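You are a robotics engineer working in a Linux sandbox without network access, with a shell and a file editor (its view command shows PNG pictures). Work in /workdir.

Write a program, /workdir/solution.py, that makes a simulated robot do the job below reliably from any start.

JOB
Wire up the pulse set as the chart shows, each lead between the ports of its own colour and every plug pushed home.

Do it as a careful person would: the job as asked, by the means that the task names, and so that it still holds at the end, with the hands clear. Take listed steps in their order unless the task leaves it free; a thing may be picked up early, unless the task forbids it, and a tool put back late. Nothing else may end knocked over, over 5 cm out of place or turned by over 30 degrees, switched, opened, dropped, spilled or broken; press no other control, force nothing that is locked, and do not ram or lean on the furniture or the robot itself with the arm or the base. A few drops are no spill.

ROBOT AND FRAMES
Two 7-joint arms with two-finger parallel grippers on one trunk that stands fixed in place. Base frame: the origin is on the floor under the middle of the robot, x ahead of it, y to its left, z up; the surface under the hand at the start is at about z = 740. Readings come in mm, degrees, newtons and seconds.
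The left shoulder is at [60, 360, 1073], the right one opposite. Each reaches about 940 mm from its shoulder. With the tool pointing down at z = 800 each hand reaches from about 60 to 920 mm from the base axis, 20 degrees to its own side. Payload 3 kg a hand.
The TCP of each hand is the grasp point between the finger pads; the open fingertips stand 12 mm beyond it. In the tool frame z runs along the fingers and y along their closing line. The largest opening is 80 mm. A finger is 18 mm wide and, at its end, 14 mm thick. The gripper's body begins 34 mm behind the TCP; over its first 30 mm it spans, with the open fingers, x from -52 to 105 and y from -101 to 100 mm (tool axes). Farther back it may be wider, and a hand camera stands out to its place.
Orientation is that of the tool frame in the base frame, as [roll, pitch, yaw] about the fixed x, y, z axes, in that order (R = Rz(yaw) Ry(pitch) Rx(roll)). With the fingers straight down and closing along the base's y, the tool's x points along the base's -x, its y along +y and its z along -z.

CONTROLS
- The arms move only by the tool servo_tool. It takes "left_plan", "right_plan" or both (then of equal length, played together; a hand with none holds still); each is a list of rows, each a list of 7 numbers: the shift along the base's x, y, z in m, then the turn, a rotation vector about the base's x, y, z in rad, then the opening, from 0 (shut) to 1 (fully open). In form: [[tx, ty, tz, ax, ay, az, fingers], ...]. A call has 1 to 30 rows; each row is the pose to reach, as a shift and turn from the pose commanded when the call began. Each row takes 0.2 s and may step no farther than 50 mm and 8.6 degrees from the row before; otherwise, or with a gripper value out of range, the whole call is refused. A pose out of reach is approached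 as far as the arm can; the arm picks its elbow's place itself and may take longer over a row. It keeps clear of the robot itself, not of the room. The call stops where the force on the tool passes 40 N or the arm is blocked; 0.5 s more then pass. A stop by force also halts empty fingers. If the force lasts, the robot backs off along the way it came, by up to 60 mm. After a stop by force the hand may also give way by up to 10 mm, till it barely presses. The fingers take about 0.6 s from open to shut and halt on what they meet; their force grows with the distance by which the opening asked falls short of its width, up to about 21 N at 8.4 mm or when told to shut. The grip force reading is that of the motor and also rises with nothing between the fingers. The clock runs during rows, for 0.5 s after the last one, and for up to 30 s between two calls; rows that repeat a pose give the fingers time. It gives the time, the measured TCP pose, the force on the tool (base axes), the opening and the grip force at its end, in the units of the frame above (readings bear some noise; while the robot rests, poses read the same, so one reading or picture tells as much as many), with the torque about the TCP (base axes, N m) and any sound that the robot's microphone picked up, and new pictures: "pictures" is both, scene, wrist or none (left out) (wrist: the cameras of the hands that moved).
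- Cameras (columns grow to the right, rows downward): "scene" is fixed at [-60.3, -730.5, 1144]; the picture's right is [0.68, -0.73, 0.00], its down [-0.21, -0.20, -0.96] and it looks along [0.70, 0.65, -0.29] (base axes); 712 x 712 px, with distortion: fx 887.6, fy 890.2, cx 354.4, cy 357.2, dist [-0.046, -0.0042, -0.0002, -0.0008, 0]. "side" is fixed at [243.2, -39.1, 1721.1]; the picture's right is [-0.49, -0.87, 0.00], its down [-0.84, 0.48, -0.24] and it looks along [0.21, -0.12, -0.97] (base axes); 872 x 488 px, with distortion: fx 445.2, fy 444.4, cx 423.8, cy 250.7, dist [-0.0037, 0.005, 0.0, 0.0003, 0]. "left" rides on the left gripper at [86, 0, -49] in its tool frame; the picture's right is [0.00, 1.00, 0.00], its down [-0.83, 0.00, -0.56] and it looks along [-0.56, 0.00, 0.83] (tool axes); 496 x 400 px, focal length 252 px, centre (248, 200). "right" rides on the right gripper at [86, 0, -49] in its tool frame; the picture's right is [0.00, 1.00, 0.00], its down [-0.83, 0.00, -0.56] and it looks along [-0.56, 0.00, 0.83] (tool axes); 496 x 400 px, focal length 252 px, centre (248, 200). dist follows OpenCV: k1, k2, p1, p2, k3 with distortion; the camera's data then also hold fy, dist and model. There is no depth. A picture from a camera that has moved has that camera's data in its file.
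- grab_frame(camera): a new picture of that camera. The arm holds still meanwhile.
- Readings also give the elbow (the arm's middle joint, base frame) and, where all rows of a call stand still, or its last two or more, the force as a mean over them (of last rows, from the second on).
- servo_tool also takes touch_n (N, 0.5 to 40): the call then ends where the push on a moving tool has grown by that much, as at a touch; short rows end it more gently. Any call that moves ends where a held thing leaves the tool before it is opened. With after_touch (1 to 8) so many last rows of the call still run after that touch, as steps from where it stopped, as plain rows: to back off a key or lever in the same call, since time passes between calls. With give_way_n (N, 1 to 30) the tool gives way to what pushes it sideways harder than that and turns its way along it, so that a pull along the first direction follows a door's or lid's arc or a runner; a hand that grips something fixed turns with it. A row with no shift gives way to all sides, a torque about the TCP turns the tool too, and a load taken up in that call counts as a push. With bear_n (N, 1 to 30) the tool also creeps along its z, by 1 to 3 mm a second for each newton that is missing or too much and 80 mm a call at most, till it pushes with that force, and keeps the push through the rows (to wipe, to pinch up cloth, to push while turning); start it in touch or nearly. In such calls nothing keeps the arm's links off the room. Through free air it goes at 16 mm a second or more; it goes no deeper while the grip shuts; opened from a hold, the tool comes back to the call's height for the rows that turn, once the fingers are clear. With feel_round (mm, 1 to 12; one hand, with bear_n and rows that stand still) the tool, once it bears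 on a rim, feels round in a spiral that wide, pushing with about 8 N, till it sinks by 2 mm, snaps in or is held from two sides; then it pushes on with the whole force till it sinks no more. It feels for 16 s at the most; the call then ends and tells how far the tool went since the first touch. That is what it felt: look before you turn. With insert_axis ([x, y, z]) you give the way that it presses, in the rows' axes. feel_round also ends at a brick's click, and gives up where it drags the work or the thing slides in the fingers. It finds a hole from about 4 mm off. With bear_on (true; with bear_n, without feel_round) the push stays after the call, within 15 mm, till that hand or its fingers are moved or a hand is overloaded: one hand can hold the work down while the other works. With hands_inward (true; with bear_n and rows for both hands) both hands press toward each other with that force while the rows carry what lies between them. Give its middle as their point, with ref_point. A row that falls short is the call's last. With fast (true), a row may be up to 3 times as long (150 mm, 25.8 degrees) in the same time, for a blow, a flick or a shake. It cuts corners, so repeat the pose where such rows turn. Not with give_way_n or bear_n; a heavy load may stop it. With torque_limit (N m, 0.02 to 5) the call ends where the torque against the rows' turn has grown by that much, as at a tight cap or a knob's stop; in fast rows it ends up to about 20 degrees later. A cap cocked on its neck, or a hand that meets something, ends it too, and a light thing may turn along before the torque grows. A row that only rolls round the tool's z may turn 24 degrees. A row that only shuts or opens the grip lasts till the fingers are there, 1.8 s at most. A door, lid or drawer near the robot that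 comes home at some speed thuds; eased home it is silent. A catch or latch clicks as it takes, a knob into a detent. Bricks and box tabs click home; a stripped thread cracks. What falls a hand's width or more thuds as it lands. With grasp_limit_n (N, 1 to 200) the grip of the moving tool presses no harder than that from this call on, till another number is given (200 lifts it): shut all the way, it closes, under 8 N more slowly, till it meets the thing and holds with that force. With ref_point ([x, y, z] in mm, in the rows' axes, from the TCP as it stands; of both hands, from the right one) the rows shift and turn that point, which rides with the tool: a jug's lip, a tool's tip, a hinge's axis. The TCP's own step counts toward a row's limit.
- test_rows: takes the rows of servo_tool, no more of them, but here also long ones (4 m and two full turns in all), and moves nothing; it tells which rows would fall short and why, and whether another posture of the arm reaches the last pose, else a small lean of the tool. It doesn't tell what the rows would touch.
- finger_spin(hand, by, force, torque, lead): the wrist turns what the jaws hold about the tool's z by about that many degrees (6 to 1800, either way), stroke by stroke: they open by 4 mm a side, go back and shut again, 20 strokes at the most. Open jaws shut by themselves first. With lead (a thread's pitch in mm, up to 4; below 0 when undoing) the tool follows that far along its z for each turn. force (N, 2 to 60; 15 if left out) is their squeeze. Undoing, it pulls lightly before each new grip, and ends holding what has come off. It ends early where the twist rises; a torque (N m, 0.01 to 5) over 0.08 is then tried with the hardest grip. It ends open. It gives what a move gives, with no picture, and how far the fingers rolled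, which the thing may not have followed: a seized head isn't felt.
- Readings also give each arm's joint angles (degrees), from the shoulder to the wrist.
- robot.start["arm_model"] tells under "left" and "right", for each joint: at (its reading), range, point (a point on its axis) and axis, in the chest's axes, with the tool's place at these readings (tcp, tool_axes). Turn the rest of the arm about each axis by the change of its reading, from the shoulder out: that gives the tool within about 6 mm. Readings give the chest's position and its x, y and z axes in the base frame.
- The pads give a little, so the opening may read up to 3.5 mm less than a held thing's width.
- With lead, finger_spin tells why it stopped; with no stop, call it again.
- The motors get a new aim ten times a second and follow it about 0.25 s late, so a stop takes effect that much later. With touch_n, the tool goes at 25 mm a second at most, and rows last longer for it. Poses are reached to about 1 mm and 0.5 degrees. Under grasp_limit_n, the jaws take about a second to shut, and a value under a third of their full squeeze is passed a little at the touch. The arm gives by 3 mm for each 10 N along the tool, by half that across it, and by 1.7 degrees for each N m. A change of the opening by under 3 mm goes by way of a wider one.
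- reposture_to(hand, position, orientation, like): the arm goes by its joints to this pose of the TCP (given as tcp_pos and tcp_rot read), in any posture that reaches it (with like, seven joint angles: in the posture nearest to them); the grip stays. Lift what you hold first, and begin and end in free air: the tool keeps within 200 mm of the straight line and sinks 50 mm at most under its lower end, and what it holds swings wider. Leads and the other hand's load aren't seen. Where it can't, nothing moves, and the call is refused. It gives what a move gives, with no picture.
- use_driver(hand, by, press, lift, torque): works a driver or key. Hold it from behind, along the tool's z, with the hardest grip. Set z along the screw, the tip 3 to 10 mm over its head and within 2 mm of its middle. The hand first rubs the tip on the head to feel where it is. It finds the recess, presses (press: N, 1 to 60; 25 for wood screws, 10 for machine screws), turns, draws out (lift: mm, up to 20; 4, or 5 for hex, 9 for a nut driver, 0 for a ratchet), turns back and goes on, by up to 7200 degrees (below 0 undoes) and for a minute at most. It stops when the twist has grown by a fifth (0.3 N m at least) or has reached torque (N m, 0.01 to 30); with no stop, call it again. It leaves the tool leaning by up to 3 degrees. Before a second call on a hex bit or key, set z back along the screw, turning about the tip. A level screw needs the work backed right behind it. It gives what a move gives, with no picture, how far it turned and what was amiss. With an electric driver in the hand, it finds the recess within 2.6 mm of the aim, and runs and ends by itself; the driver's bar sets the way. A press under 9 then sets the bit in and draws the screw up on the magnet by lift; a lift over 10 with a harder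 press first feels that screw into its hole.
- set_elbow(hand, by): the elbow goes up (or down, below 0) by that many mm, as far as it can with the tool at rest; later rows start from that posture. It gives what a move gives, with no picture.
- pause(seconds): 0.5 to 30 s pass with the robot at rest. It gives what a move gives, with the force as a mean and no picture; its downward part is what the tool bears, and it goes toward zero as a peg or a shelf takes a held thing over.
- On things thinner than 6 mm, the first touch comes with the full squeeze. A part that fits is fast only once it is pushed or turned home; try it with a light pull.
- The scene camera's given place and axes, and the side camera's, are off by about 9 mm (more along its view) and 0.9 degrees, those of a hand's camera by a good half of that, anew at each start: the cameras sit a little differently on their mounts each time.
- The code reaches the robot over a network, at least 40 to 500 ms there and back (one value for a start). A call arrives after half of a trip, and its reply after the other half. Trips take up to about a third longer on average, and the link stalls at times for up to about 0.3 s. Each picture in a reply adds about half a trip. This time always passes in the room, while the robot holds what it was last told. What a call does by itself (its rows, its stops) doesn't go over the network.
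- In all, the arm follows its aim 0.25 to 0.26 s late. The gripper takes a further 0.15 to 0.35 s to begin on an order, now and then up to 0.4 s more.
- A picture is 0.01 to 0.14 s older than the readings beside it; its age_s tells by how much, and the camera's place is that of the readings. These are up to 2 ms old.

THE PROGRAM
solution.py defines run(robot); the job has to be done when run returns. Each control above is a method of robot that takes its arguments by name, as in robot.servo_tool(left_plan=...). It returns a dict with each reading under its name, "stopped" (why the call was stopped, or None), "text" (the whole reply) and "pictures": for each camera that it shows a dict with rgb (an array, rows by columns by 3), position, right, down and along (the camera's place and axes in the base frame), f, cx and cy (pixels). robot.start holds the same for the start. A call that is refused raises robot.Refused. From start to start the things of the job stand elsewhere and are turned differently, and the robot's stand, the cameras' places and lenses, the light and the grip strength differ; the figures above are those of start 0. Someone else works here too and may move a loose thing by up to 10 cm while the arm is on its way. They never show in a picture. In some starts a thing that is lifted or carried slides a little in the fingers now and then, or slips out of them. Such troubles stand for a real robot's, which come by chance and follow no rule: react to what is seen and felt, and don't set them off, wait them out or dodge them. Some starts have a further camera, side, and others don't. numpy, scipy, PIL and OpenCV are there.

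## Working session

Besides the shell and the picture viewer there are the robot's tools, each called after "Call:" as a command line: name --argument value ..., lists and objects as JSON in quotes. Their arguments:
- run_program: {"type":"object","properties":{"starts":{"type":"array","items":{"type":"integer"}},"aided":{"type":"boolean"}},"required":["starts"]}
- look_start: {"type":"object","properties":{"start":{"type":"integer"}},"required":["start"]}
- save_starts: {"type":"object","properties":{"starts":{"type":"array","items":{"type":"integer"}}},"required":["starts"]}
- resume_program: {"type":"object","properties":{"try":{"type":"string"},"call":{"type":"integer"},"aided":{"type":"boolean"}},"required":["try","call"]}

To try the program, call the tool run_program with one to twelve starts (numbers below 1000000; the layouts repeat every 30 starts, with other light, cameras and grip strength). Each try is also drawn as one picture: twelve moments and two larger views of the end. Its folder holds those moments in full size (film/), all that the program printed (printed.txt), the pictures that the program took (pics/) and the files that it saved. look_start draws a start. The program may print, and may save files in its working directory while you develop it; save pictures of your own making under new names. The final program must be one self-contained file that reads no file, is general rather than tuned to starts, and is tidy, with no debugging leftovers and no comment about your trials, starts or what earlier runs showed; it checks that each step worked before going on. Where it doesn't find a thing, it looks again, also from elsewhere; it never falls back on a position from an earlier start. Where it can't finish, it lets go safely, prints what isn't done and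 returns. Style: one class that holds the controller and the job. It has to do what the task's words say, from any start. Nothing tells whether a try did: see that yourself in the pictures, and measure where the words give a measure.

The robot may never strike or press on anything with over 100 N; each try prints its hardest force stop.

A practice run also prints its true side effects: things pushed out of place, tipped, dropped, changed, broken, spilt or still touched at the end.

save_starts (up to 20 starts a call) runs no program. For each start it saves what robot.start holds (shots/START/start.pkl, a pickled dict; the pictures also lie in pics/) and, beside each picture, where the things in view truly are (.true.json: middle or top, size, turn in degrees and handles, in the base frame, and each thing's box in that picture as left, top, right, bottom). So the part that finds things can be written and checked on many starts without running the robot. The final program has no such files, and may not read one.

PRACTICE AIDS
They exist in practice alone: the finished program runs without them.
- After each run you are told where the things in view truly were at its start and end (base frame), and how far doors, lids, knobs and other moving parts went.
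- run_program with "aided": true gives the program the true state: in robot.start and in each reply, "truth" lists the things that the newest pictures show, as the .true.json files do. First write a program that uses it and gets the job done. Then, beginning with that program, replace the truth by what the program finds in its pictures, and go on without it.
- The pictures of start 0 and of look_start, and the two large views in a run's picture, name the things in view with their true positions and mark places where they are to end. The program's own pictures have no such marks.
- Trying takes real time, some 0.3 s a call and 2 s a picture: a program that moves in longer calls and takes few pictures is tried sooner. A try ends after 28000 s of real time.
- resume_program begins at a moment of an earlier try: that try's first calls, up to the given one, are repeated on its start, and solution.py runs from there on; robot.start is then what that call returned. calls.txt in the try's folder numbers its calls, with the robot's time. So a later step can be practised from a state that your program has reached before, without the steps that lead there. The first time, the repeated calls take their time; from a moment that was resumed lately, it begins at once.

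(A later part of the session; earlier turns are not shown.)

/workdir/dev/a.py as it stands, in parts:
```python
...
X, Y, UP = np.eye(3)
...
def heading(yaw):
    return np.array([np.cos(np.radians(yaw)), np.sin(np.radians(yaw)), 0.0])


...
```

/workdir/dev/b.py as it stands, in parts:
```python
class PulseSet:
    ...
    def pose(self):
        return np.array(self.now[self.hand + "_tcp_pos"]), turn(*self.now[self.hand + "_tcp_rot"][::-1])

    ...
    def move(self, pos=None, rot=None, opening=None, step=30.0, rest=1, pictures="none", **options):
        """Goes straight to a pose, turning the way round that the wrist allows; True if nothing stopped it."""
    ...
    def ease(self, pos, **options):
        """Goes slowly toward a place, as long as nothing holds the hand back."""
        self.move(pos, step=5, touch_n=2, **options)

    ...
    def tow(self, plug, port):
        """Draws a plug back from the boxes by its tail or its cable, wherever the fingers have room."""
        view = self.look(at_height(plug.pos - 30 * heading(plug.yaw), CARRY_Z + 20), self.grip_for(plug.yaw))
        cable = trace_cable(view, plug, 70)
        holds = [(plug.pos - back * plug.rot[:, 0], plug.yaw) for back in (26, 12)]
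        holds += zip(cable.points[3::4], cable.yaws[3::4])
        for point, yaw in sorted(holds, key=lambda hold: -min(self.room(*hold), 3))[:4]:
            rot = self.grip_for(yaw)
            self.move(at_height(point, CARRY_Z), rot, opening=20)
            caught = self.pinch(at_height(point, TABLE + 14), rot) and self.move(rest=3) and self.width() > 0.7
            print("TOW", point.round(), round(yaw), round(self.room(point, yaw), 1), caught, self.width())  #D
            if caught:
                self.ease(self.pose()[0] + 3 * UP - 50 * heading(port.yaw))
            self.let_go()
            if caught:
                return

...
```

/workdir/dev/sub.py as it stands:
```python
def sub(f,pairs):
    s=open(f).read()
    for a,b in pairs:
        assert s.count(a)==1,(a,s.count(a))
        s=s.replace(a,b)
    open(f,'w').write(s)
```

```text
truly, at the start (base frame, mm): black lead middle [436.0, 276.0, 743.0]; black plug middle [514.0, 208.0, 746.0], turned -104.0 degrees; black plug middle [537.0, 298.0, 746.0], turned -104.0 degrees; blue lead middle [373.0, 232.0, 742.0]; blue plug middle [530.0, 119.0, 746.0], turned -86.0 degrees; blue plug middle [511.0, 367.0, 746.0], turned -86.0 degrees; orange lead middle [383.0, -48.0, 742.0]; orange plug middle [535.0, 71.0, 746.0], turned -92.0 degrees; orange plug middle [527.0, -178.0, 746.0], turned -92.0 degrees; green lead middle [399.0, -43.0, 743.0]; green plug middle [485.0, 19.0, 746.0], turned -81.0 degrees; green plug middle [500.0, -73.0, 746.0], turned -81.0 degrees; yellow peg middle [370.0, 491.0, 761.0], turned 90.0 degrees; blue peg middle [330.0, 491.0, 761.0], turned 90.0 degrees; blue palm pad middle [666.0, 337.0, 770.0], turned -86.0 degrees; orange palm pad middle [656.0, -188.0,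 770.0], turned -87.0 degrees
truly, at the end (base frame, mm): black lead middle [484.0, 186.0, 754.0]; black plug middle [569.0, 144.0, 766.0], turned -87.0 degrees; black plug middle [581.0, 228.0, 767.0], turned -88.0 degrees; blue lead middle [431.0, 216.0, 749.0]; blue plug middle [574.0, 99.0, 766.0], turned -87.0 degrees; blue plug middle [587.0, 332.0, 766.0], turned -86.0 degrees; orange lead middle [430.0, -64.0, 749.0]; orange plug middle [576.0, 53.0, 766.0], turned -87.0 degrees; orange plug middle [579.0, -192.0, 766.0], turned -87.0 degrees; green lead middle [505.0, -44.0, 754.0]; green plug middle [578.0, 7.0, 766.0], turned -87.0 degrees; green plug middle [617.0, -70.0, 766.0], turned -90.0 degrees; yellow peg middle [370.0, 491.0, 761.0], turned 90.0 degrees; white peg middle [370.0, 527.0, 761.0], turned 90.0 degrees; blue peg middle [330.0, 491.0, 761.0], turned 90.0 degrees; red peg middle [370.0, 563.0, 761.0], turned 90.0 degrees
                                                                                                                                                                                                                                                                                                                                                                                                                                                                                                                                                                                                                                                                                                                                                                                                                                                                                                                                                                                                                                                                                                                                                                                                                                                                                                                                                                                                                                                                                    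                                                                                                                                                                                                                                                                                                                                                                                                                                                                                                                                                                                                                                                                                                                                                                                                                                                                                                                                                                                                                                                                                                       
END 8 0

start 3024: the program ran to its end; ended at 588 s after 244 calls; force stops 0; side effects: none; picture: runs/038_start3024/film.png
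truly, at the start (base frame, mm): black lead middle [470.0, 65.0, 743.0]; black plug middle [570.0, 39.0, 746.0], turned -78.0 degrees; black plug middle [551.0, 130.0, 746.0], turned -78.0 degrees; blue lead middle [399.0, 148.0, 742.0]; blue plug middle [524.0, 1.0, 746.0], turned -100.0 degrees; blue plug middle [566.0, 246.0, 746.0], turned -100.0 degrees; orange lead middle [463.0, -139.0, 742.0]; orange plug middle [628.0, -7.0, 746.0], turned -98.0 degrees; orange plug middle [591.0, -254.0, 746.0], turned -98.0 degrees; green lead middle [512.0, -161.0, 743.0]; green plug middle [597.0, -98.0, 746.0], turned -80.0 degrees; green plug middle [614.0, -189.0, 746.0], turned -80.0 degrees; yellow peg middle [420.0, 391.0, 761.0], turned 90.0 degrees; battery pack middle [726.0, 136.0, 763.0], turned -88.0 degrees; orange palm pad middle [705.0, -277.0, 770.0], turned -89.0 degrees; blue palm pad middle [762.0, 262.0, 770.0], turned -89.0 degrees
truly, at the end (base frame, mm): black lead middle [570.0, 86.0, 754.0]; black plug middle [671.0, 55.0, 766.0], turned -89.0 degrees; black plug middle [651.0, 132.0, 767.0], turned -87.0 degrees; blue lead middle [531.0, 137.0, 749.0]; blue plug middle [674.0, 9.0, 766.0], turned -89.0 degrees; blue plug middle [685.0, 261.0, 766.0], turned -89.0 degrees; orange lead middle [505.0, -177.0, 749.0]; orange plug middle [674.0, -37.0, 766.0], turned -89.0 degrees; orange plug middle [626.0, -279.0, 766.0], turned -89.0 degrees; green lead middle [572.0, -135.0, 753.0]; green plug middle [675.0, -83.0, 766.0], turned -89.0 degrees; green plug middle [654.0, -184.0, 766.0], turned -80.0 degrees; purple peg middle [420.0, 499.0, 761.0], turned 90.0 degrees; red peg middle [420.0, 463.0, 761.0], turned 90.0 degrees; green peg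 middle [380.0, 499.0, 761.0], turned 90.0 degrees; pink peg middle [380.0, 463.0, 761.0], turned 90.0 degrees
                                                                                                                                                                                                                                                                                                                                                                                                                                                                                                                                                                                                                                                                                                                                                                                                                                                                                                                                                                                                                                                                                                                                                                                                                                                                                                                                                                                                                                                                                                                                                                                                                                                                                                                                                                                                                                                                                                                                                                                                                                                                                                                                                                                                                                                                                                                                                                                 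                                                                                                                                                                                                          
END 8 0

start 3025: the program ran to its end; ended at 551 s after 230 calls; force stops 0; side effects: none; picture: runs/038_start3025/film.png
truly, at the start (base frame, mm): black lead middle [429.0, 79.0, 743.0]; black plug middle [500.0, 5.0, 746.0], turned -110.0 degrees; black plug middle [531.0, 92.0, 746.0], turned -110.0 degrees; blue lead middle [339.0, 132.0, 742.0]; blue plug middle [412.0, -47.0, 746.0], turned -118.0 degrees; blue plug middle [529.0, 173.0, 746.0], turned -118.0 degrees; orange lead middle [333.0, -235.0, 742.0]; orange plug middle [479.0, -108.0, 746.0], turned -89.0 degrees; orange plug middle [484.0, -357.0, 746.0], turned -89.0 degrees; green lead middle [406.0, -200.0, 743.0]; green plug middle [507.0, -169.0, 746.0], turned -99.0 degrees; green plug middle [492.0, -261.0, 746.0], turned -99.0 degrees; blue palm pad middle [654.0, 194.0, 770.0], turned -89.0 degrees; battery pack middle [670.0, 96.0, 763.0], turned -87.0 degrees; tone speaker middle [636.0, -238.0, 765.0], turned -96.0 degrees; orange palm pad middle [679.0, -352.0, 770.0], turned -89.0 degrees
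truly, at the end (base frame, mm): black lead middle [508.0, 44.0, 754.0]; black plug middle [604.0, -2.0, 766.0], turned -94.0 degrees; black plug middle [595.0, 92.0, 766.0], turned -87.0 degrees; blue lead middle [441.0, 72.0, 749.0]; blue plug middle [602.0, -48.0, 766.0], turned -95.0 degrees; blue plug middle [578.0, 192.0, 766.0], turned -89.0 degrees; orange lead middle [454.0, -232.0, 749.0]; orange plug middle [598.0, -94.0, 766.0], turned -95.0 degrees; orange plug middle [601.0, -354.0, 766.0], turned -89.0 degrees; green lead middle [494.0, -176.0, 753.0]; green plug middle [595.0, -139.0, 766.0], turned -95.0 degrees; green plug middle [579.0, -233.0, 766.0], turned -95.0 degrees; bear arm middle [443.0, 400.0, 748.0], turned -86.0 degrees; bear body middle [558.0, 404.0, 754.0], turned -82.0 degrees; bear board middle [470.0, 640.0, 754.0], turned -90.0 degrees; orange palm pad middle [681.0, -352.0, 770.0], turned -89.0 degrees
                                                                                                                                                                                                                                                                                                                                                                                                                                                                                                                                                                                                                                                                                                                                                                                                                                                                                                                                                                                                                                                                                                                                                                                                                                                                                                                                                                                                                                                                                                 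                                                                                                                                                                                                                                                                                                                                                                                                                                                                                                                                                                                                                                                                                                                                                                                                                                                                                                                                                                                                                                                                                          
END 8 0

start 3026: the program ran to its end; ended at 612 s after 245 calls; force stops 0; side effects: none; picture: runs/038_start3026/film.png
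truly, at the start (base frame, mm): black lead middle [592.0, 184.0, 743.0]; black plug middle [694.0, 167.0, 746.0], turned -73.0 degrees; black plug middle [667.0, 256.0, 746.0], turned -73.0 degrees; blue lead middle [484.0, 212.0, 742.0]; blue plug middle [637.0, 93.0, 746.0], turned -88.0 degrees; blue plug middle [628.0, 342.0, 746.0], turned -88.0 degrees; orange lead middle [474.0, -107.0, 742.0]; orange plug middle [591.0, 47.0, 746.0], turned -77.0 degrees; orange plug middle [646.0, -196.0, 746.0], turned -77.0 degrees; green lead middle [583.0, -44.0, 743.0]; green plug middle [680.0, -1.0, 746.0], turned -92.0 degrees; green plug middle [677.0, -94.0, 746.0], turned -92.0 degrees; tone speaker middle [801.0, -81.0, 765.0], turned -86.0 degrees; yellow peg middle [520.0, 491.0, 761.0], turned 90.0 degrees; blue peg middle [480.0, 491.0, 761.0], turned 90.0 degrees; orange palm pad middle [830.0, -204.0, 770.0], turned -101.0 degrees
truly, at the end (base frame, mm): black lead middle [681.0, 188.0, 754.0]; black plug middle [785.0, 145.0, 766.0], turned -89.0 degrees; black plug middle [757.0, 239.0, 767.0], turned -95.0 degrees; blue lead middle [617.0, 211.0, 749.0]; blue plug middle [787.0, 99.0, 766.0], turned -90.0 degrees; blue plug middle [743.0, 348.0, 766.0], turned -78.0 degrees; orange lead middle [624.0, -65.0, 749.0]; orange plug middle [788.0, 54.0, 766.0], turned -90.0 degrees; orange plug middle [756.0, -190.0, 766.0], turned -101.0 degrees; green lead middle [677.0, -31.0, 753.0]; green plug middle [788.0, 7.0, 766.0], turned -90.0 degrees; green plug middle [750.0, -85.0, 766.0], turned -86.0 degrees; blue peg middle [480.0, 491.0, 761.0], turned 90.0 degrees; orange peg middle [480.0, 527.0, 761.0], turned 90.0 degrees; yellow peg middle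 [520.0, 491.0, 761.0], turned 90.0 degrees; pink peg middle [480.0, 563.0, 761.0], turned 90.0 degrees
                                                                                                                                                                                                                                                                                                                                                                                                                                                                                                                                                                                                                                                                                                                                                                                                                                                                                                                                                                                                                                                                                                                                                                                                                                                                                                                                                                                                                                                                                                                                                                                                                                                                                                                                                                                                                                                                                                                                                                                                                                                                                                                                                                                                                                                                                                                                                                                        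                                                                                                                                                                                                   
END 8 0

start 3027: the program ran to its end; ended at 597 s after 237 calls; force stops 0; side effects: none; picture: runs/038_start3027/film.png
truly, at the start (base frame, mm): black lead middle [442.0, 201.0, 743.0]; black plug middle [524.0, 138.0, 746.0], turned -101.0 degrees; black plug middle [541.0, 230.0, 746.0], turned -101.0 degrees; blue lead middle [382.0, 245.0, 742.0]; blue plug middle [495.0, 88.0, 746.0], turned -105.0 degrees; blue plug middle [557.0, 329.0, 746.0], turned -105.0 degrees; orange lead middle [433.0, -67.0, 742.0]; orange plug middle [581.0, 57.0, 746.0], turned -90.0 degrees; orange plug middle [581.0, -192.0, 746.0], turned -90.0 degrees; green lead middle [463.0, -68.0, 743.0]; green plug middle [536.0, 9.0, 746.0], turned -70.0 degrees; green plug middle [568.0, -78.0, 746.0], turned -70.0 degrees; yellow peg middle [420.0, 491.0, 761.0], turned 90.0 degrees; blue peg middle [380.0, 491.0, 761.0], turned 90.0 degrees; tone speaker middle [722.0, -69.0, 765.0], turned -94.0 degrees; white peg middle [420.0, 527.0, 761.0], turned 90.0 degrees
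truly, at the end (base frame, mm): black lead middle [528.0, 194.0, 754.0]; black plug middle [616.0, 151.0, 766.0], turned -90.0 degrees; black plug middle [623.0, 237.0, 767.0], turned -86.0 degrees; blue lead middle [474.0, 221.0, 749.0]; blue plug middle [618.0, 105.0, 766.0], turned -91.0 degrees; blue plug middle [627.0, 358.0, 766.0], turned -75.0 degrees; orange lead middle [500.0, -69.0, 749.0]; orange plug middle [617.0, 59.0, 766.0], turned -91.0 degrees; orange plug middle [677.0, -187.0, 766.0], turned -98.0 degrees; green lead middle [551.0, -38.0, 753.0]; green plug middle [617.0, 13.0, 766.0], turned -91.0 degrees; green plug middle [667.0, -65.0, 766.0], turned -94.0 degrees; yellow peg middle [420.0, 491.0, 761.0], turned 90.0 degrees; blue peg middle [380.0, 491.0, 761.0], turned 90.0 degrees; white peg middle [420.0, 527.0, 761.0], turned 90.0 degrees; orange peg middle [380.0, 527.0, 761.0], turned 90.0 degrees
                                                                                                                                                                                                                                                                                                                                                                                                                                                                                                                                                                                                                                                                                                                                                                                                                                                                                                                                                                                                                                                                                                                                                                                                                                                                                                                                                                                                                                                                                                             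                                                                                                                                                                                                                                                                                                                                                                                                                                                                                                                                                                                                                                                                                                                                                                                                                                                                                                                                                                                                                                                                              
END 8 0

start 3028: the program ran to its end; ended at 688 s after 236 calls; force stops 0; side effects: none; picture: runs/038_start3028/film.png
truly, at the start (base frame, mm): black lead middle [402.0, -73.0, 745.0]; black plug middle [490.0, -121.0, 746.0], turned -89.0 degrees; black plug middle [499.0, -28.0, 746.0], turned -89.0 degrees; blue lead middle [388.0, 16.0, 743.0]; blue plug middle [554.0, -82.0, 747.0], turned -80.0 degrees; blue plug middle [515.0, 165.0, 746.0], turned -81.0 degrees; orange lead middle [413.0, -192.0, 743.0]; orange plug middle [595.0, -127.0, 746.0], turned -110.0 degrees; orange plug middle [509.0, -361.0, 746.0], turned -110.0 degrees; green lead middle [495.0, -238.0, 743.0]; green plug middle [597.0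, -208.0, 746.0], turned -100.0 degrees; green plug middle [581.0, -300.0, 746.0], turned -100.0 degrees; orange palm pad middle [729.0, -391.0, 770.0], turned -93.0 degrees; blue palm pad middle [731.0, 173.0, 770.0], turned -70.0 degrees; battery pack middle [716.0, 49.0, 763.0], turned -83.0 degrees; tone speaker middle [730.0, -260.0, 765.0], turned -94.0 degrees
truly, at the end (base frame, mm): black lead middle [548.0, -3.0, 754.0]; black plug middle [634.0, -41.0, 766.0], turned -89.0 degrees; black plug middle [644.0, 39.0, 766.0], turned -83.0 degrees; blue lead middle [501.0, 4.0, 749.0]; blue plug middle [637.0, -87.0, 766.0], turned -89.0 degrees; blue plug middle [658.0, 146.0, 766.0], turned -70.0 degrees; orange lead middle [502.0, -240.0, 749.0]; orange plug middle [637.0, -133.0, 766.0], turned -90.0 degrees; orange plug middle [653.0, -386.0, 766.0], turned -94.0 degrees; green lead middle [562.0, -227.0, 753.0]; green plug middle [637.0, -179.0, 766.0], turned -90.0 degrees; green plug middle [673.0, -256.0, 766.0], turned -93.0 degrees; purple peg middle [420.0, 399.0, 761.0], turned 90.0 degrees; green peg middle [380.0, 399.0, 761.0], turned 90.0 degrees; red peg middle [420.0, 363.0, 761.0], turned 90.0 degrees; pink peg middle [380.0, 363.0, 761.0], turned 90.0 degrees
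                                                                                                                                                                                                                                                                                                                                                                                                                                                                                                                                                                                                                                                                                                                                                                                                                                                                                                                                                                                                                                                                                                                                                                                                                                                                                                                                                                                                                                                                                                                                                                                                                                                                                                                                                                                                                                                                                                                                                                                                                                                                                                                                                                                                                                                                                                                                                                                                                                                                                                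                                                                                           
END 8 0

start 3029: the program ran to its end; ended at 617 s after 239 calls; force stops 0; side effects: none; picture: runs/038_start3029/film.png
truly, at the start (base frame, mm): black lead middle [361.0, 103.0, 743.0]; black plug middle [458.0, 66.0, 746.0], turned -84.0 degrees; black plug middle [449.0, 158.0, 746.0], turned -84.0 degrees; blue lead middle [282.0, 185.0, 742.0]; blue plug middle [385.0, 21.0, 746.0], turned -108.0 degrees; blue plug middle [461.0, 258.0, 746.0], turned -108.0 degrees; orange lead middle [335.0, -189.0, 742.0]; orange plug middle [461.0, -43.0, 746.0], turned -81.0 degrees; orange plug middle [501.0, -289.0, 746.0], turned -81.0 degrees; green lead middle [332.0, -129.0, 743.0]; green plug middle [430.0, -90.0, 746.0], turned -95.0 degrees; green plug middle [423.0, -183.0, 746.0], turned -95.0 degrees; orange palm pad middle [638.0, -308.0, 770.0], turned -103.0 degrees; tone speaker middle [578.0, -181.0, 765.0], turned -86.0 degrees; wiring chart middle [830.0, -81.0, 873.0], turned -89.0 degrees; pulse controller middle [588.0, -22.0, 765.0], turned -93.0 degrees
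truly, at the end (base frame, mm): black lead middle [433.0, 95.0, 753.0]; black plug middle [533.0, 50.0, 766.0], turned -92.0 degrees; black plug middle [515.0, 148.0, 766.0], turned -90.0 degrees; blue lead middle [400.0, 141.0, 749.0]; blue plug middle [534.0, 4.0, 766.0], turned -92.0 degrees; blue plug middle [561.0, 255.0, 766.0], turned -81.0 degrees; orange lead middle [401.0, -173.0, 749.0]; orange plug middle [532.0, -42.0, 766.0], turned -93.0 degrees; orange plug middle [564.0, -292.0, 766.0], turned -102.0 degrees; green lead middle [433.0, -136.0, 753.0]; green plug middle [530.0, -88.0, 766.0], turned -92.0 degrees; green plug middle [521.0, -186.0, 766.0], turned -86.0 degrees; bear arm middle [393.0, 450.0, 748.0], turned -86.0 degrees; red peg middle [320.0, 463.0, 761.0], turned 90.0 degrees; white peg middle [320.0, 427.0, 761.0], turned 90.0 degrees; bear body middle [508.0, 454.0, 754.0], turned -82.0 degrees
                                                                                                                                                                                                                                                                                                                                                                                                                                                                                                                                                                                                                                                                                                                                                                                                                                                                                                                                                                                                                                                                                                                                                                                                                                                                                                                                                                                                                                                                                                             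                                                                                                                                                                                                                                                                                                                                                                                                                                                                                                                                                                                                                                                                                                                                                                                                                                                                                                                                                                                                                                                                              
END 8 0
```

```bash
cd /workdir/dev; cp a.py a_038.py; cp b.py b_038.py; cat faults.py mkf.sh; grep -h "TOW" ../runs/038*/printed.txt; grep -h -B1 "stopped in" ../runs/038*/printed.txt | grep '#' | cut -c1-150
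```

```text
_Plain = PulseSet
_PLANS = [
    ["drop_lift", None, ("slide", 0, 3.5, 0), None, "drop_port", None, ("slide", 0, 0, 10), None, "drop_line", None, ("plug", 70, -70), None, "deaf", None],
    [("slide", -4, 0, 0), None, ("slide", 0, 0, -10), None, ("port", -60, 80), None, "drop_line", None, ("side", 4), None, "drop_port", None, "drop_enter", None],
]


class PulseSet(_Plain):
    def __init__(self, robot):
        super().__init__(robot)
        self.plan = list(_PLANS[int(abs(robot.start["left_tcp_pos"][0]) * 10) % len(_PLANS) if _WHICH is None else _WHICH])
        self.fault = None

    def connect(self, plug, name):
        self.fault = self.plan.pop(0) if self.plan else None
        if self.fault:
            print("RESULT", "INJECT", self.fault)
        kind = self.fault[0] if isinstance(self.fault, tuple) else self.fault
        if kind == "plug":
            plug.pos = plug.pos + [*self.fault[1:], 0]
        if kind == "port":
            self.ports[name].pos = self.ports[name].pos + [*self.fault[1:], 0]
        super().connect(plug, name)

    def drop(self):
        self.fault = None
        self.move(opening=22, rest=3)
        self.move(opening=0)

    def move(self, *a, **k):
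        r = super().move(*a, **k)
        if self.fault == "deaf":
            self.now["text"] = self.now["text"].replace("snap", "xxxx")
        return r

    def rise(self, z=CARRY_Z):
        if self.held and isinstance(self.fault, tuple) and self.fault[0] == "slide":
            _, dx, dz, pitch = self.fault
            self.fault = None
            pos, rot = self.pose()
            yaw = yaw_of(rot)
            self.move(opening=20)
            self.move(pos + dx * heading(yaw) + dz * UP, Rotation.from_rotvec(pitch * heading(yaw + 90), degrees=True).as_matrix() @ rot, step=1)
            self.move(opening=0)
            self.move(pos + 15 * UP, step=3)
            self.move(rot=rot)
        super().rise(z)
        if self.held and self.fault == "drop_lift":
            self.drop()

    def sight_port(self, name):
        r = super().sight_port(name)
        if self.fault == "drop_port":
            self.drop()
        return r

    def line_up(self, name):
        r = super().line_up(name)
        if self.fault == "drop_line":
            self.drop()
        if self.fault == "drop_enter":
            self.move(*self.before(r, -5), step=1)
            self.drop()
        if isinstance(self.fault, tuple) and self.fault[0] == "side":
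            self.held.pos = self.held.pos + [0, self.fault[1], 0]
            self.move(*self.before(r, 2.5), step=2)
        return r


for _k, _v in vars(_Plain).items():
    if callable(_v) and _k not in vars(PulseSet):
        setattr(PulseSet, _k, _v)
cd /workdir; (cat dev/a.py dev/b.py; echo "_WHICH = $1"; cat dev/faults.py dev/logwrap.py) | sed 's/\[-600:\]/[-1500:]/' > solution.py; python3 -m py_compile solution.py
TOW [512.  54. 746.] 41 11.0 False 19.7
TOW [501.  46. 746.] 39 6.9 True 2.8
TOW [512.  55. 746.] 40 7.2 False 20.4
TOW [502.  47. 746.] 38 8.4 True 2.7
TOW [447. -15. 746.] 1 105.9 True 5.8
TOW [583. -40. 746.] 1 35.7 True 6.0
TOW [392.  22. 746.] 10 84.0 True 12.3
   #188 tow>pinch>move 492.6 r [512.5, 53.8, 757.0] [-179.9, 6.0, -139.2] F [1.0, -0.2, 0.5] o 19.7 {'touch_n': 4}
   #196 tow>ease>move 508.1 r [501.2, 45.4, 755.8] [-179.6, 6.2, -141.4] F [0.3, 0.0, 0.9] o 2.8 {'touch_n': 2}
   #232 tow>pinch>move 593.3 r [512.8, 56.4, 756.9] [-179.9, 6.1, -140.0] F [-0.5, 0.5, 0.4] o 20.4 {'touch_n': 4}
   #237 tow>pinch>move 605.4 r [501.8, 47.9, 755.1] [-179.5, 6.0, -142.6] F [0.1, 0.5, -0.6] o 20.4 {'touch_n': 4}
   #222 tow>pinch>move 518.9 r [446.2, -15.1, 755.9] [179.8, 6.2, -179.1] F [0.0, -0.7, 2.0] o 19.5 {'touch_n': 4}
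   #225 tow>ease>move 522.7 r [442.0, -14.6, 756.5] [179.8, 6.2, -179.0] F [-0.3, 1.2, 0.2] o 5.8 {'touch_n': 2}
   #180 take_hold>pinch>move 433.2 r [612.5, -40.4, 765.9] [179.8, 6.0, -179.6] F [0.1, -0.1, -0.2] o 23.8 {'touch_n': 4}
   #157 take_hold>pinch>move 449.5 r [421.4, 27.9, 765.8] [-179.8, 6.1, -170.1] F [0.8, 0.2, -0.3] o 24.2 {'touch_n': 4}
   #163 tow>pinch>move 463.0 r [392.9, 22.8, 756.5] [179.8, 5.9, -170.1] F [0.1, -0.4, 1.2] o 20.3 {'touch_n': 4}
   #166 tow>ease>move 467.6 r [392.5, 22.5, 756.5] [179.8, 5.9, -170.1] F [-1.0, 0.3, 0.1] o 12.3 {'touch_n': 2}
```

```bash
cd /workdir/dev; python3 - <<'E'
from sub import sub
sub('b.py',[('''                self.ease(self.pose()[0] + 3 * UP - 50 * heading(port.yaw))
''','''                self.move(self.pose()[0] + 4 * UP, step=2)
                self.ease(self.pose()[0] - 50 * heading(port.yaw))
''')])
E
sh mkf.sh None
```

```text
(no output)
```

Call:
run_program --starts '[4024,4028,4039,4035,4041,4046]'

```text
start 4024: the program ran to its end; ended at 2043 s after 604 calls; force stops 0; side effects: none; picture: runs/039_start4024/film.png
truly, at the start (base frame, mm): black lead middle [363.0, 151.0, 743.0]; black plug middle [453.0, 101.0, 746.0], turned -92.0 degrees; black plug middle [457.0, 194.0, 746.0], turned -92.0 degrees; blue lead middle [317.0, 129.0, 743.0]; blue plug middle [495.0, 57.0, 746.0], turned -79.0 degrees; blue plug middle [421.0, 292.0, 746.0], turned -72.0 degrees; orange lead middle [313.0, -101.0, 743.0]; orange plug middle [473.0, 4.0, 746.0], turned -94.0 degrees; orange plug middle [446.0, -242.0, 746.0], turned -97.0 degrees; green lead middle [299.0, 23.0, 745.0]; green plug middle [391.0, 71.0, 746.0], turned -92.0 degrees; green plug middle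 [396.0, -23.0, 746.0], turned -90.0 degrees; blue palm pad middle [615.0, 302.0, 770.0], turned -90.0 degrees; battery pack middle [589.0, 196.0, 763.0], turned -80.0 degrees; bear body middle [508.0, 504.0, 754.0], turned -82.0 degrees; orange palm pad middle [654.0, -255.0, 770.0], turned -96.0 degrees
truly, at the end (base frame, mm): black lead middle [437.0, 129.0, 752.0]; black plug middle [539.0, 97.0, 765.0], turned -93.0 degrees; black plug middle [517.0, 183.0, 766.0], turned -80.0 degrees; blue lead middle [397.0, 154.0, 750.0]; blue plug middle [526.0, 99.0, 778.0], turned -57.0 degrees; blue plug middle [539.0, 302.0, 766.0], turned -90.0 degrees; orange lead middle [415.0, -100.0, 749.0]; orange plug middle [535.0, 5.0, 766.0], turned -94.0 degrees; orange plug middle [579.0, -248.0, 766.0], turned -96.0 degrees; green lead middle [465.0, -95.0, 753.0]; green plug middle [533.0, -41.0, 766.0], turned -94.0 degrees; green plug middle [580.0, -133.0, 766.0], turned -93.0 degrees; bear arm middle [393.0, 500.0, 748.0], turned -86.0 degrees; white peg middle [320.0, 477.0, 761.0], turned 90.0 degrees; red peg middle [320.0, 513.0, 761.0], turned 90.0 degrees; yellow peg middle [320.0, 441.0, 761.0], turned 90.0 degrees
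                                                                                                                                                                                                                                                                                                                                                                                                                                                                                                                                                                                                                                                                                                                                                                                                                                                                                                                                                                                                                                                                                                                                                                                                                                                                                                                                                                                                                                                                                                                                                                                                                                                                                                                                                                                                                                                                                                                          
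INJECT ('slide', -4, 0, 0); ('black', 'box') the plug has slid in the fingers; INJECT ('slide', 0, 0, -10); ('green', 'box') the plug did not click; INJECT ('port', -60, 80); INJECT drop_line; ('blue', 'controller') the plug was hemmed in; INJECT ('side', 4); ('green', 'box') the plug did not click; INJECT drop_port; ('blue', 'controller') the plug is not in the fingers; INJECT drop_enter; ('blue', 'controller') no loose plug lies where one was seen; ('blue', 'controller') no loose plug lies where one was seen; ('blue', 'controller') no loose plug lies where one was seen; ('blue', 'controller') no loose plug lies where one was seen; END 7 9

start 4028: the program ran to its end; ended at 859 s after 345 calls; force stops 0; side effects: none; picture: runs/039_start4028/film.png
truly, at the start (base frame, mm): black lead middle [434.0, 152.0, 743.0]; black plug middle [520.0, 95.0, 746.0], turned -97.0 degrees; black plug middle [531.0, 188.0, 746.0], turned -97.0 degrees; blue lead middle [324.0, 130.0, 743.0]; blue plug middle [464.0, -4.0, 746.0], turned -92.0 degrees; blue plug middle [480.0, 244.0, 746.0], turned -94.0 degrees; orange lead middle [371.0, -76.0, 742.0]; orange plug middle [560.0, -34.0, 746.0], turned -118.0 degrees; orange plug middle [444.0, -254.0, 746.0], turned -118.0 degrees; green lead middle [440.0, -162.0, 743.0]; green plug middle [520.0, -93.0, 746.0], turned -76.0 degrees; green plug middle [543.0, -183.0, 746.0], turned -76.0 degrees; blue palm pad middle [667.0, 266.0, 770.0], turned -85.0 degrees; battery pack middle [675.0, 144.0, 763.0], turned -87.0 degrees; tone speaker middle [659.0, -179.0, 765.0], turned -98.0 degrees; orange palm pad middle [660.0, -289.0, 770.0], turned -96.0 degrees
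truly, at the end (base frame, mm): black lead middle [515.0, 89.0, 755.0]; black plug middle [612.0, 51.0, 767.0], turned -86.0 degrees; black plug middle [600.0, 141.0, 767.0], turned -87.0 degrees; blue lead middle [459.0, 112.0, 749.0]; blue plug middle [617.0, 5.0, 766.0], turned -87.0 degrees; blue plug middle [593.0, 261.0, 766.0], turned -85.0 degrees; orange lead middle [453.0, -149.0, 749.0]; orange plug middle [619.0, -40.0, 766.0], turned -87.0 degrees; orange plug middle [584.0, -282.0, 766.0], turned -95.0 degrees; green lead middle [519.0, -124.0, 753.0]; green plug middle [622.0, -86.0, 766.0], turned -87.0 degrees; green plug middle [604.0, -171.0, 766.0], turned -98.0 degrees; red peg middle [370.0, 463.0, 761.0], turned 90.0 degrees; purple peg middle [370.0, 499.0, 761.0], turned 90.0 degrees; white peg middle [370.0, 427.0, 761.0], turned 90.0 degrees; bear arm middle [443.0, 450.0, 748.0], turned -86.0 degrees
                                                                                                                                                                                                                                                                                                                                                                                                                                                                                                                                                                                                                                                                                                                                                                                                                                                                                                                                                                                                                                                                                                                                                                                                                                                                                                                                                                                                                                                                                                              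                                                                                                                                                                                                                                                                                                                                                                                                                                                                                                                                                                                                                                                                                                             
INJECT ('slide', -4, 0, 0); ('black', 'controller') the plug has slid in the fingers; INJECT ('slide', 0, 0, -10); ('blue', 'box') the plug has slid in the fingers; INJECT ('port', -60, 80); INJECT drop_line; ('orange', 'controller') the plug is not in the fingers; INJECT ('side', 4); INJECT drop_port; ('blue', 'box') the plug is not in the fingers; END 8 4

start 4039: the program ran to its end; ended at 1191 s after 449 calls; force stops 0; side effects: none; picture: runs/039_start4039/film.png
truly, at the start (base frame, mm): black lead middle [314.0, 133.0, 743.0]; black plug middle [399.0, 74.0, 746.0], turned -98.0 degrees; black plug middle [412.0, 166.0, 746.0], turned -98.0 degrees; blue lead middle [323.0, 149.0, 742.0]; blue plug middle [496.0, 62.0, 746.0], turned -77.0 degrees; blue plug middle [438.0, 304.0, 746.0], turned -77.0 degrees; orange lead middle [294.0, -120.0, 742.0]; orange plug middle [420.0, 26.0, 746.0], turned -81.0 degrees; orange plug middle [460.0, -219.0, 746.0], turned -81.0 degrees; green lead middle [381.0, -71.0, 743.0]; green plug middle [486.0, -57.0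, 746.0], turned -109.0 degrees; green plug middle [456.0, -145.0, 746.0], turned -109.0 degrees; blue palm pad middle [660.0, 331.0, 770.0], turned -67.0 degrees; orange palm pad middle [626.0, -242.0, 770.0], turned -92.0 degrees; tone speaker middle [637.0, -132.0, 765.0], turned -108.0 degrees; battery pack middle [600.0, 197.0, 763.0], turned -90.0 degrees
truly, at the end (base frame, mm): black lead middle [457.0, 147.0, 754.0]; black plug middle [560.0, 106.0, 766.0], turned -95.0 degrees; black plug middle [534.0, 196.0, 767.0], turned -90.0 degrees; blue lead middle [426.0, 170.0, 749.0]; blue plug middle [557.0, 60.0, 766.0], turned -96.0 degrees; blue plug middle [593.0, 303.0, 766.0], turned -67.0 degrees; orange lead middle [405.0, -100.0, 749.0]; orange plug middle [552.0, 15.0, 766.0], turned -96.0 degrees; orange plug middle [551.0, -239.0, 766.0], turned -92.0 degrees; green lead middle [474.0, -71.0, 753.0]; green plug middle [547.0, -31.0, 766.0], turned -96.0 degrees; green plug middle [586.0, -114.0, 766.0], turned -108.0 degrees; bear arm middle [393.0, 500.0, 748.0], turned -86.0 degrees; white peg middle [320.0, 477.0, 761.0], turned 90.0 degrees; red peg middle [320.0, 513.0, 761.0], turned 90.0 degrees; yellow peg middle [320.0, 441.0, 761.0], turned 90.0 degrees
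                                                                                                                                                                                                                                                                                                                                                                                                                                                                                                                                                                                                                                                                                                                                                                                                                                                                                                                                                                                                                                                                                                                                                                                                                                                                                                                                                                                                                                                                                                                                                                                                                                                                                                                                                                                                                                                                                                                                                                                                                                                                                                                                                 
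INJECT drop_lift; ('black', 'box') the plug is not in the fingers; INJECT ('slide', 0, 3.5, 0); ('blue', 'box') the plug did not click; INJECT drop_port; ('orange', 'box') the plug is not in the fingers; INJECT ('slide', 0, 0, 10); ('blue', 'controller') the plug did not click; INJECT drop_line; ('black', 'box') the plug is not in the fingers; INJECT ('plug', 70, -70); INJECT deaf; ('black', 'box') the plug did not click; END 8 6

start 4035: the program ran to its end; ended at 926 s after 378 calls; force stops 0; side effects: none; picture: runs/039_start4035/film.png
truly, at the start (base frame, mm): black lead middle [563.0, 88.0, 743.0]; black plug middle [620.0, 2.0, 746.0], turned -120.0 degrees; black plug middle [666.0, 83.0, 746.0], turned -120.0 degrees; blue lead middle [534.0, 81.0, 742.0]; blue plug middle [666.0, -61.0, 746.0], turned -97.0 degrees; blue plug middle [696.0, 186.0, 746.0], turned -97.0 degrees; orange lead middle [497.0, -244.0, 742.0]; orange plug middle [654.0, -131.0, 746.0], turned -94.0 degrees; orange plug middle [635.0, -379.0, 746.0], turned -94.0 degrees; green lead middle [524.0, -283.0, 743.0]; green plug middle [598.0, -207.0, 746.0], turned -71.0 degrees; green plug middle [629.0, -295.0, 746.0], turned -71.0 degrees; yellow peg middle [470.0, 291.0, 761.0], turned 90.0 degrees; blue peg middle [430.0, 291.0, 761.0], turned 90.0 degrees; white peg middle [470.0, 327.0, 761.0], turned 90.0 degrees; orange peg middle [430.0, 327.0, 761.0], turned 90.0 degrees
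truly, at the end (base frame, mm): black lead middle [615.0, -12.0, 754.0]; black plug middle [708.0, -41.0, 766.0], turned -91.0 degrees; black plug middle [705.0, 32.0, 766.0], turned -79.0 degrees; blue lead middle [574.0, 30.0, 749.0]; blue plug middle [708.0, -87.0, 766.0], turned -93.0 degrees; blue plug middle [738.0, 151.0, 766.0], turned -77.0 degrees; orange lead middle [556.0, -251.0, 749.0]; orange plug middle [706.0, -133.0, 766.0], turned -93.0 degrees; orange plug middle [702.0, -375.0, 766.0], turned -91.0 degrees; green lead middle [610.0, -230.0, 753.0]; green plug middle [704.0, -179.0, 766.0], turned -93.0 degrees; green plug middle [702.0, -275.0, 766.0], turned -81.0 degrees; green peg middle [430.0, 399.0, 761.0], turned 90.0 degrees; purple peg middle [470.0, 399.0, 761.0], turned 90.0 degrees; pink peg middle [430.0, 363.0, 761.0], turned 90.0 degrees; red peg middle [470.0, 363.0, 761.0], turned 90.0 degrees
                                                                                                                                                                                                                                                                                                                                                                                                                                                                                                                                                                                                                                                                                                                                                                                                                                                                                                                                                                                                                                                                                                                                                                                                                                                                                                                                                                                                                                                                                                           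                                                                                                                                                                                                                                                                                                                                                                                                                                                                                                                                                                                                                                                           
INJECT ('slide', -4, 0, 0); ('black', 'box') the plug has slid in the fingers; INJECT ('slide', 0, 0, -10); ('green', 'box') the plug has slid in the fingers; INJECT ('port', -60, 80); INJECT drop_line; ('blue', 'controller') the plug is not in the fingers; INJECT ('side', 4); ('green', 'box') the plug did not click; INJECT drop_port; ('black', 'box') the plug is not in the fingers; INJECT drop_enter; END 8 5

start 4041: the program ran to its end; ended at 1167 s after 426 calls; force stops 0; side effects: none; picture: runs/039_start4041/film.png
truly, at the start (base frame, mm): black lead middle [520.0, 24.0, 743.0]; black plug middle [605.0, -35.0, 746.0], turned -98.0 degrees; black plug middle [617.0, 58.0, 746.0], turned -98.0 degrees; blue lead middle [448.0, 55.0, 742.0]; blue plug middle [563.0, -100.0, 746.0], turned -103.0 degrees; blue plug middle [620.0, 143.0, 746.0], turned -103.0 degrees; orange lead middle [462.0, -295.0, 742.0]; orange plug middle [588.0, -149.0, 746.0], turned -81.0 degrees; orange plug middle [628.0, -395.0, 746.0], turned -81.0 degrees; green lead middle [509.0, -297.0, 743.0]; green plug middle [571.0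, -211.0, 746.0], turned -62.0 degrees; green plug middle [615.0, -293.0, 746.0], turned -62.0 degrees; yellow peg middle [470.0, 291.0, 761.0], turned 90.0 degrees; blue peg middle [430.0, 291.0, 761.0], turned 90.0 degrees; orange palm pad middle [749.0, -383.0, 770.0], turned -96.0 degrees; tone speaker middle [745.0, -282.0, 765.0], turned -90.0 degrees
truly, at the end (base frame, mm): black lead middle [587.0, -10.0, 752.0]; black plug middle [672.0, -54.0, 766.0], turned -79.0 degrees; black plug middle [681.0, 45.0, 765.0], turned -90.0 degrees; blue lead middle [538.0, 21.0, 749.0]; blue plug middle [683.0, -99.0, 766.0], turned -79.0 degrees; blue plug middle [687.0, 142.0, 766.0], turned -87.0 degrees; orange lead middle [532.0, -266.0, 749.0]; orange plug middle [692.0, -144.0, 766.0], turned -79.0 degrees; orange plug middle [672.0, -374.0, 766.0], turned -96.0 degrees; green lead middle [610.0, -243.0, 753.0]; green plug middle [701.0, -189.0, 766.0], turned -79.0 degrees; green plug middle [707.0, -284.0, 766.0], turned -89.0 degrees; green peg middle [430.0, 399.0, 761.0], turned 90.0 degrees; purple peg middle [470.0, 399.0, 761.0], turned 90.0 degrees; pink peg middle [430.0, 363.0, 761.0], turned 90.0 degrees; red peg middle [470.0, 363.0, 761.0], turned 90.0 degrees
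                                                                                                                                                                                                                                                                                                                                                                                                                                                                                                                                                                                                                                                                                                                                                                                                                                                                                                                                                                                                                                                                                                                                                                                                                                                                                                                                                                                                                                                                                                                                                                                                                                                                                                                                                                                                                                                                                                                                                                                                                                                                                                                                                                              
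INJECT ('slide', -4, 0, 0); ('black', 'box') the plug has slid in the fingers; INJECT ('slide', 0, 0, -10); ('green', 'box') the plug did not click; INJECT ('port', -60, 80); INJECT drop_line; ('orange', 'controller') the plug is not in the fingers; INJECT ('side', 4); ('green', 'box') the plug did not click; INJECT drop_port; ('black', 'box') the plug is not in the fingers; INJECT drop_enter; END 8 5

start 4046: the program ran to its end; ended at 1148 s after 436 calls; force stops 0; side effects: none; picture: runs/039_start4046/film.png
truly, at the start (base frame, mm): black lead middle [592.0, 184.0, 743.0]; black plug middle [694.0, 167.0, 746.0], turned -73.0 degrees; black plug middle [667.0, 256.0, 746.0], turned -73.0 degrees; blue lead middle [484.0, 212.0, 742.0]; blue plug middle [637.0, 93.0, 746.0], turned -88.0 degrees; blue plug middle [628.0, 342.0, 746.0], turned -88.0 degrees; orange lead middle [474.0, -107.0, 742.0]; orange plug middle [591.0, 47.0, 746.0], turned -77.0 degrees; orange plug middle [646.0, -196.0, 746.0], turned -77.0 degrees; green lead middle [583.0, -44.0, 743.0]; green plug middle [680.0, -1.0, 746.0], turned -92.0 degrees; green plug middle [677.0, -94.0, 746.0], turned -92.0 degrees; blue palm pad middle [818.0, 365.0, 770.0], turned -79.0 degrees; battery pack middle [832.0, 232.0, 763.0], turned -95.0 degrees; yellow peg middle [520.0, 491.0, 761.0], turned 90.0 degrees; blue peg middle [480.0, 491.0, 761.0], turned 90.0 degrees
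truly, at the end (base frame, mm): black lead middle [693.0, 192.0, 753.0]; black plug middle [794.0, 150.0, 766.0], turned -92.0 degrees; black plug middle [771.0, 239.0, 766.0], turned -96.0 degrees; blue lead middle [620.0, 214.0, 749.0]; blue plug middle [795.0, 104.0, 766.0], turned -93.0 degrees; blue plug middle [742.0, 350.0, 766.0], turned -79.0 degrees; orange lead middle [626.0, -57.0, 749.0]; orange plug middle [792.0, 58.0, 766.0], turned -93.0 degrees; orange plug middle [755.0, -189.0, 766.0], turned -101.0 degrees; green lead middle [677.0, -24.0, 753.0]; green plug middle [790.0, 12.0, 766.0], turned -93.0 degrees; green plug middle [745.0, -84.0, 766.0], turned -87.0 degrees; blue peg middle [480.0, 491.0, 761.0], turned 90.0 degrees; orange peg middle [480.0, 527.0, 761.0], turned 90.0 degrees; yellow peg middle [520.0, 491.0, 761.0], turned 90.0 degrees; pink peg middle [480.0, 563.0, 761.0], turned 90.0 degrees
                                                                                                                                                                                                                                                                                                                                                                                                                                                                                                                                                                                                                                                                                                                                                                                                                                                                                                                                                                                                                                                                                                                                                                                                                                                                                                                                                                                                                                                                                                             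                                                                                                                                                                                                                                                                                                                                                                                                                                                                                                                                                           
INJECT drop_lift; ('black', 'box') the plug is not in the fingers; INJECT ('slide', 0, 3.5, 0); ('green', 'controller') the plug has slid in the fingers; INJECT drop_port; ('green', 'box') the plug is not in the fingers; INJECT ('slide', 0, 0, 10); ('blue', 'controller') the plug did not click; INJECT drop_line; ('black', 'box') the plug is not in the fingers; INJECT ('plug', 70, -70); ('green', 'box') no loose plug lies where one was seen; INJECT deaf; ('black', 'box') the plug did not click; END 8 7
```

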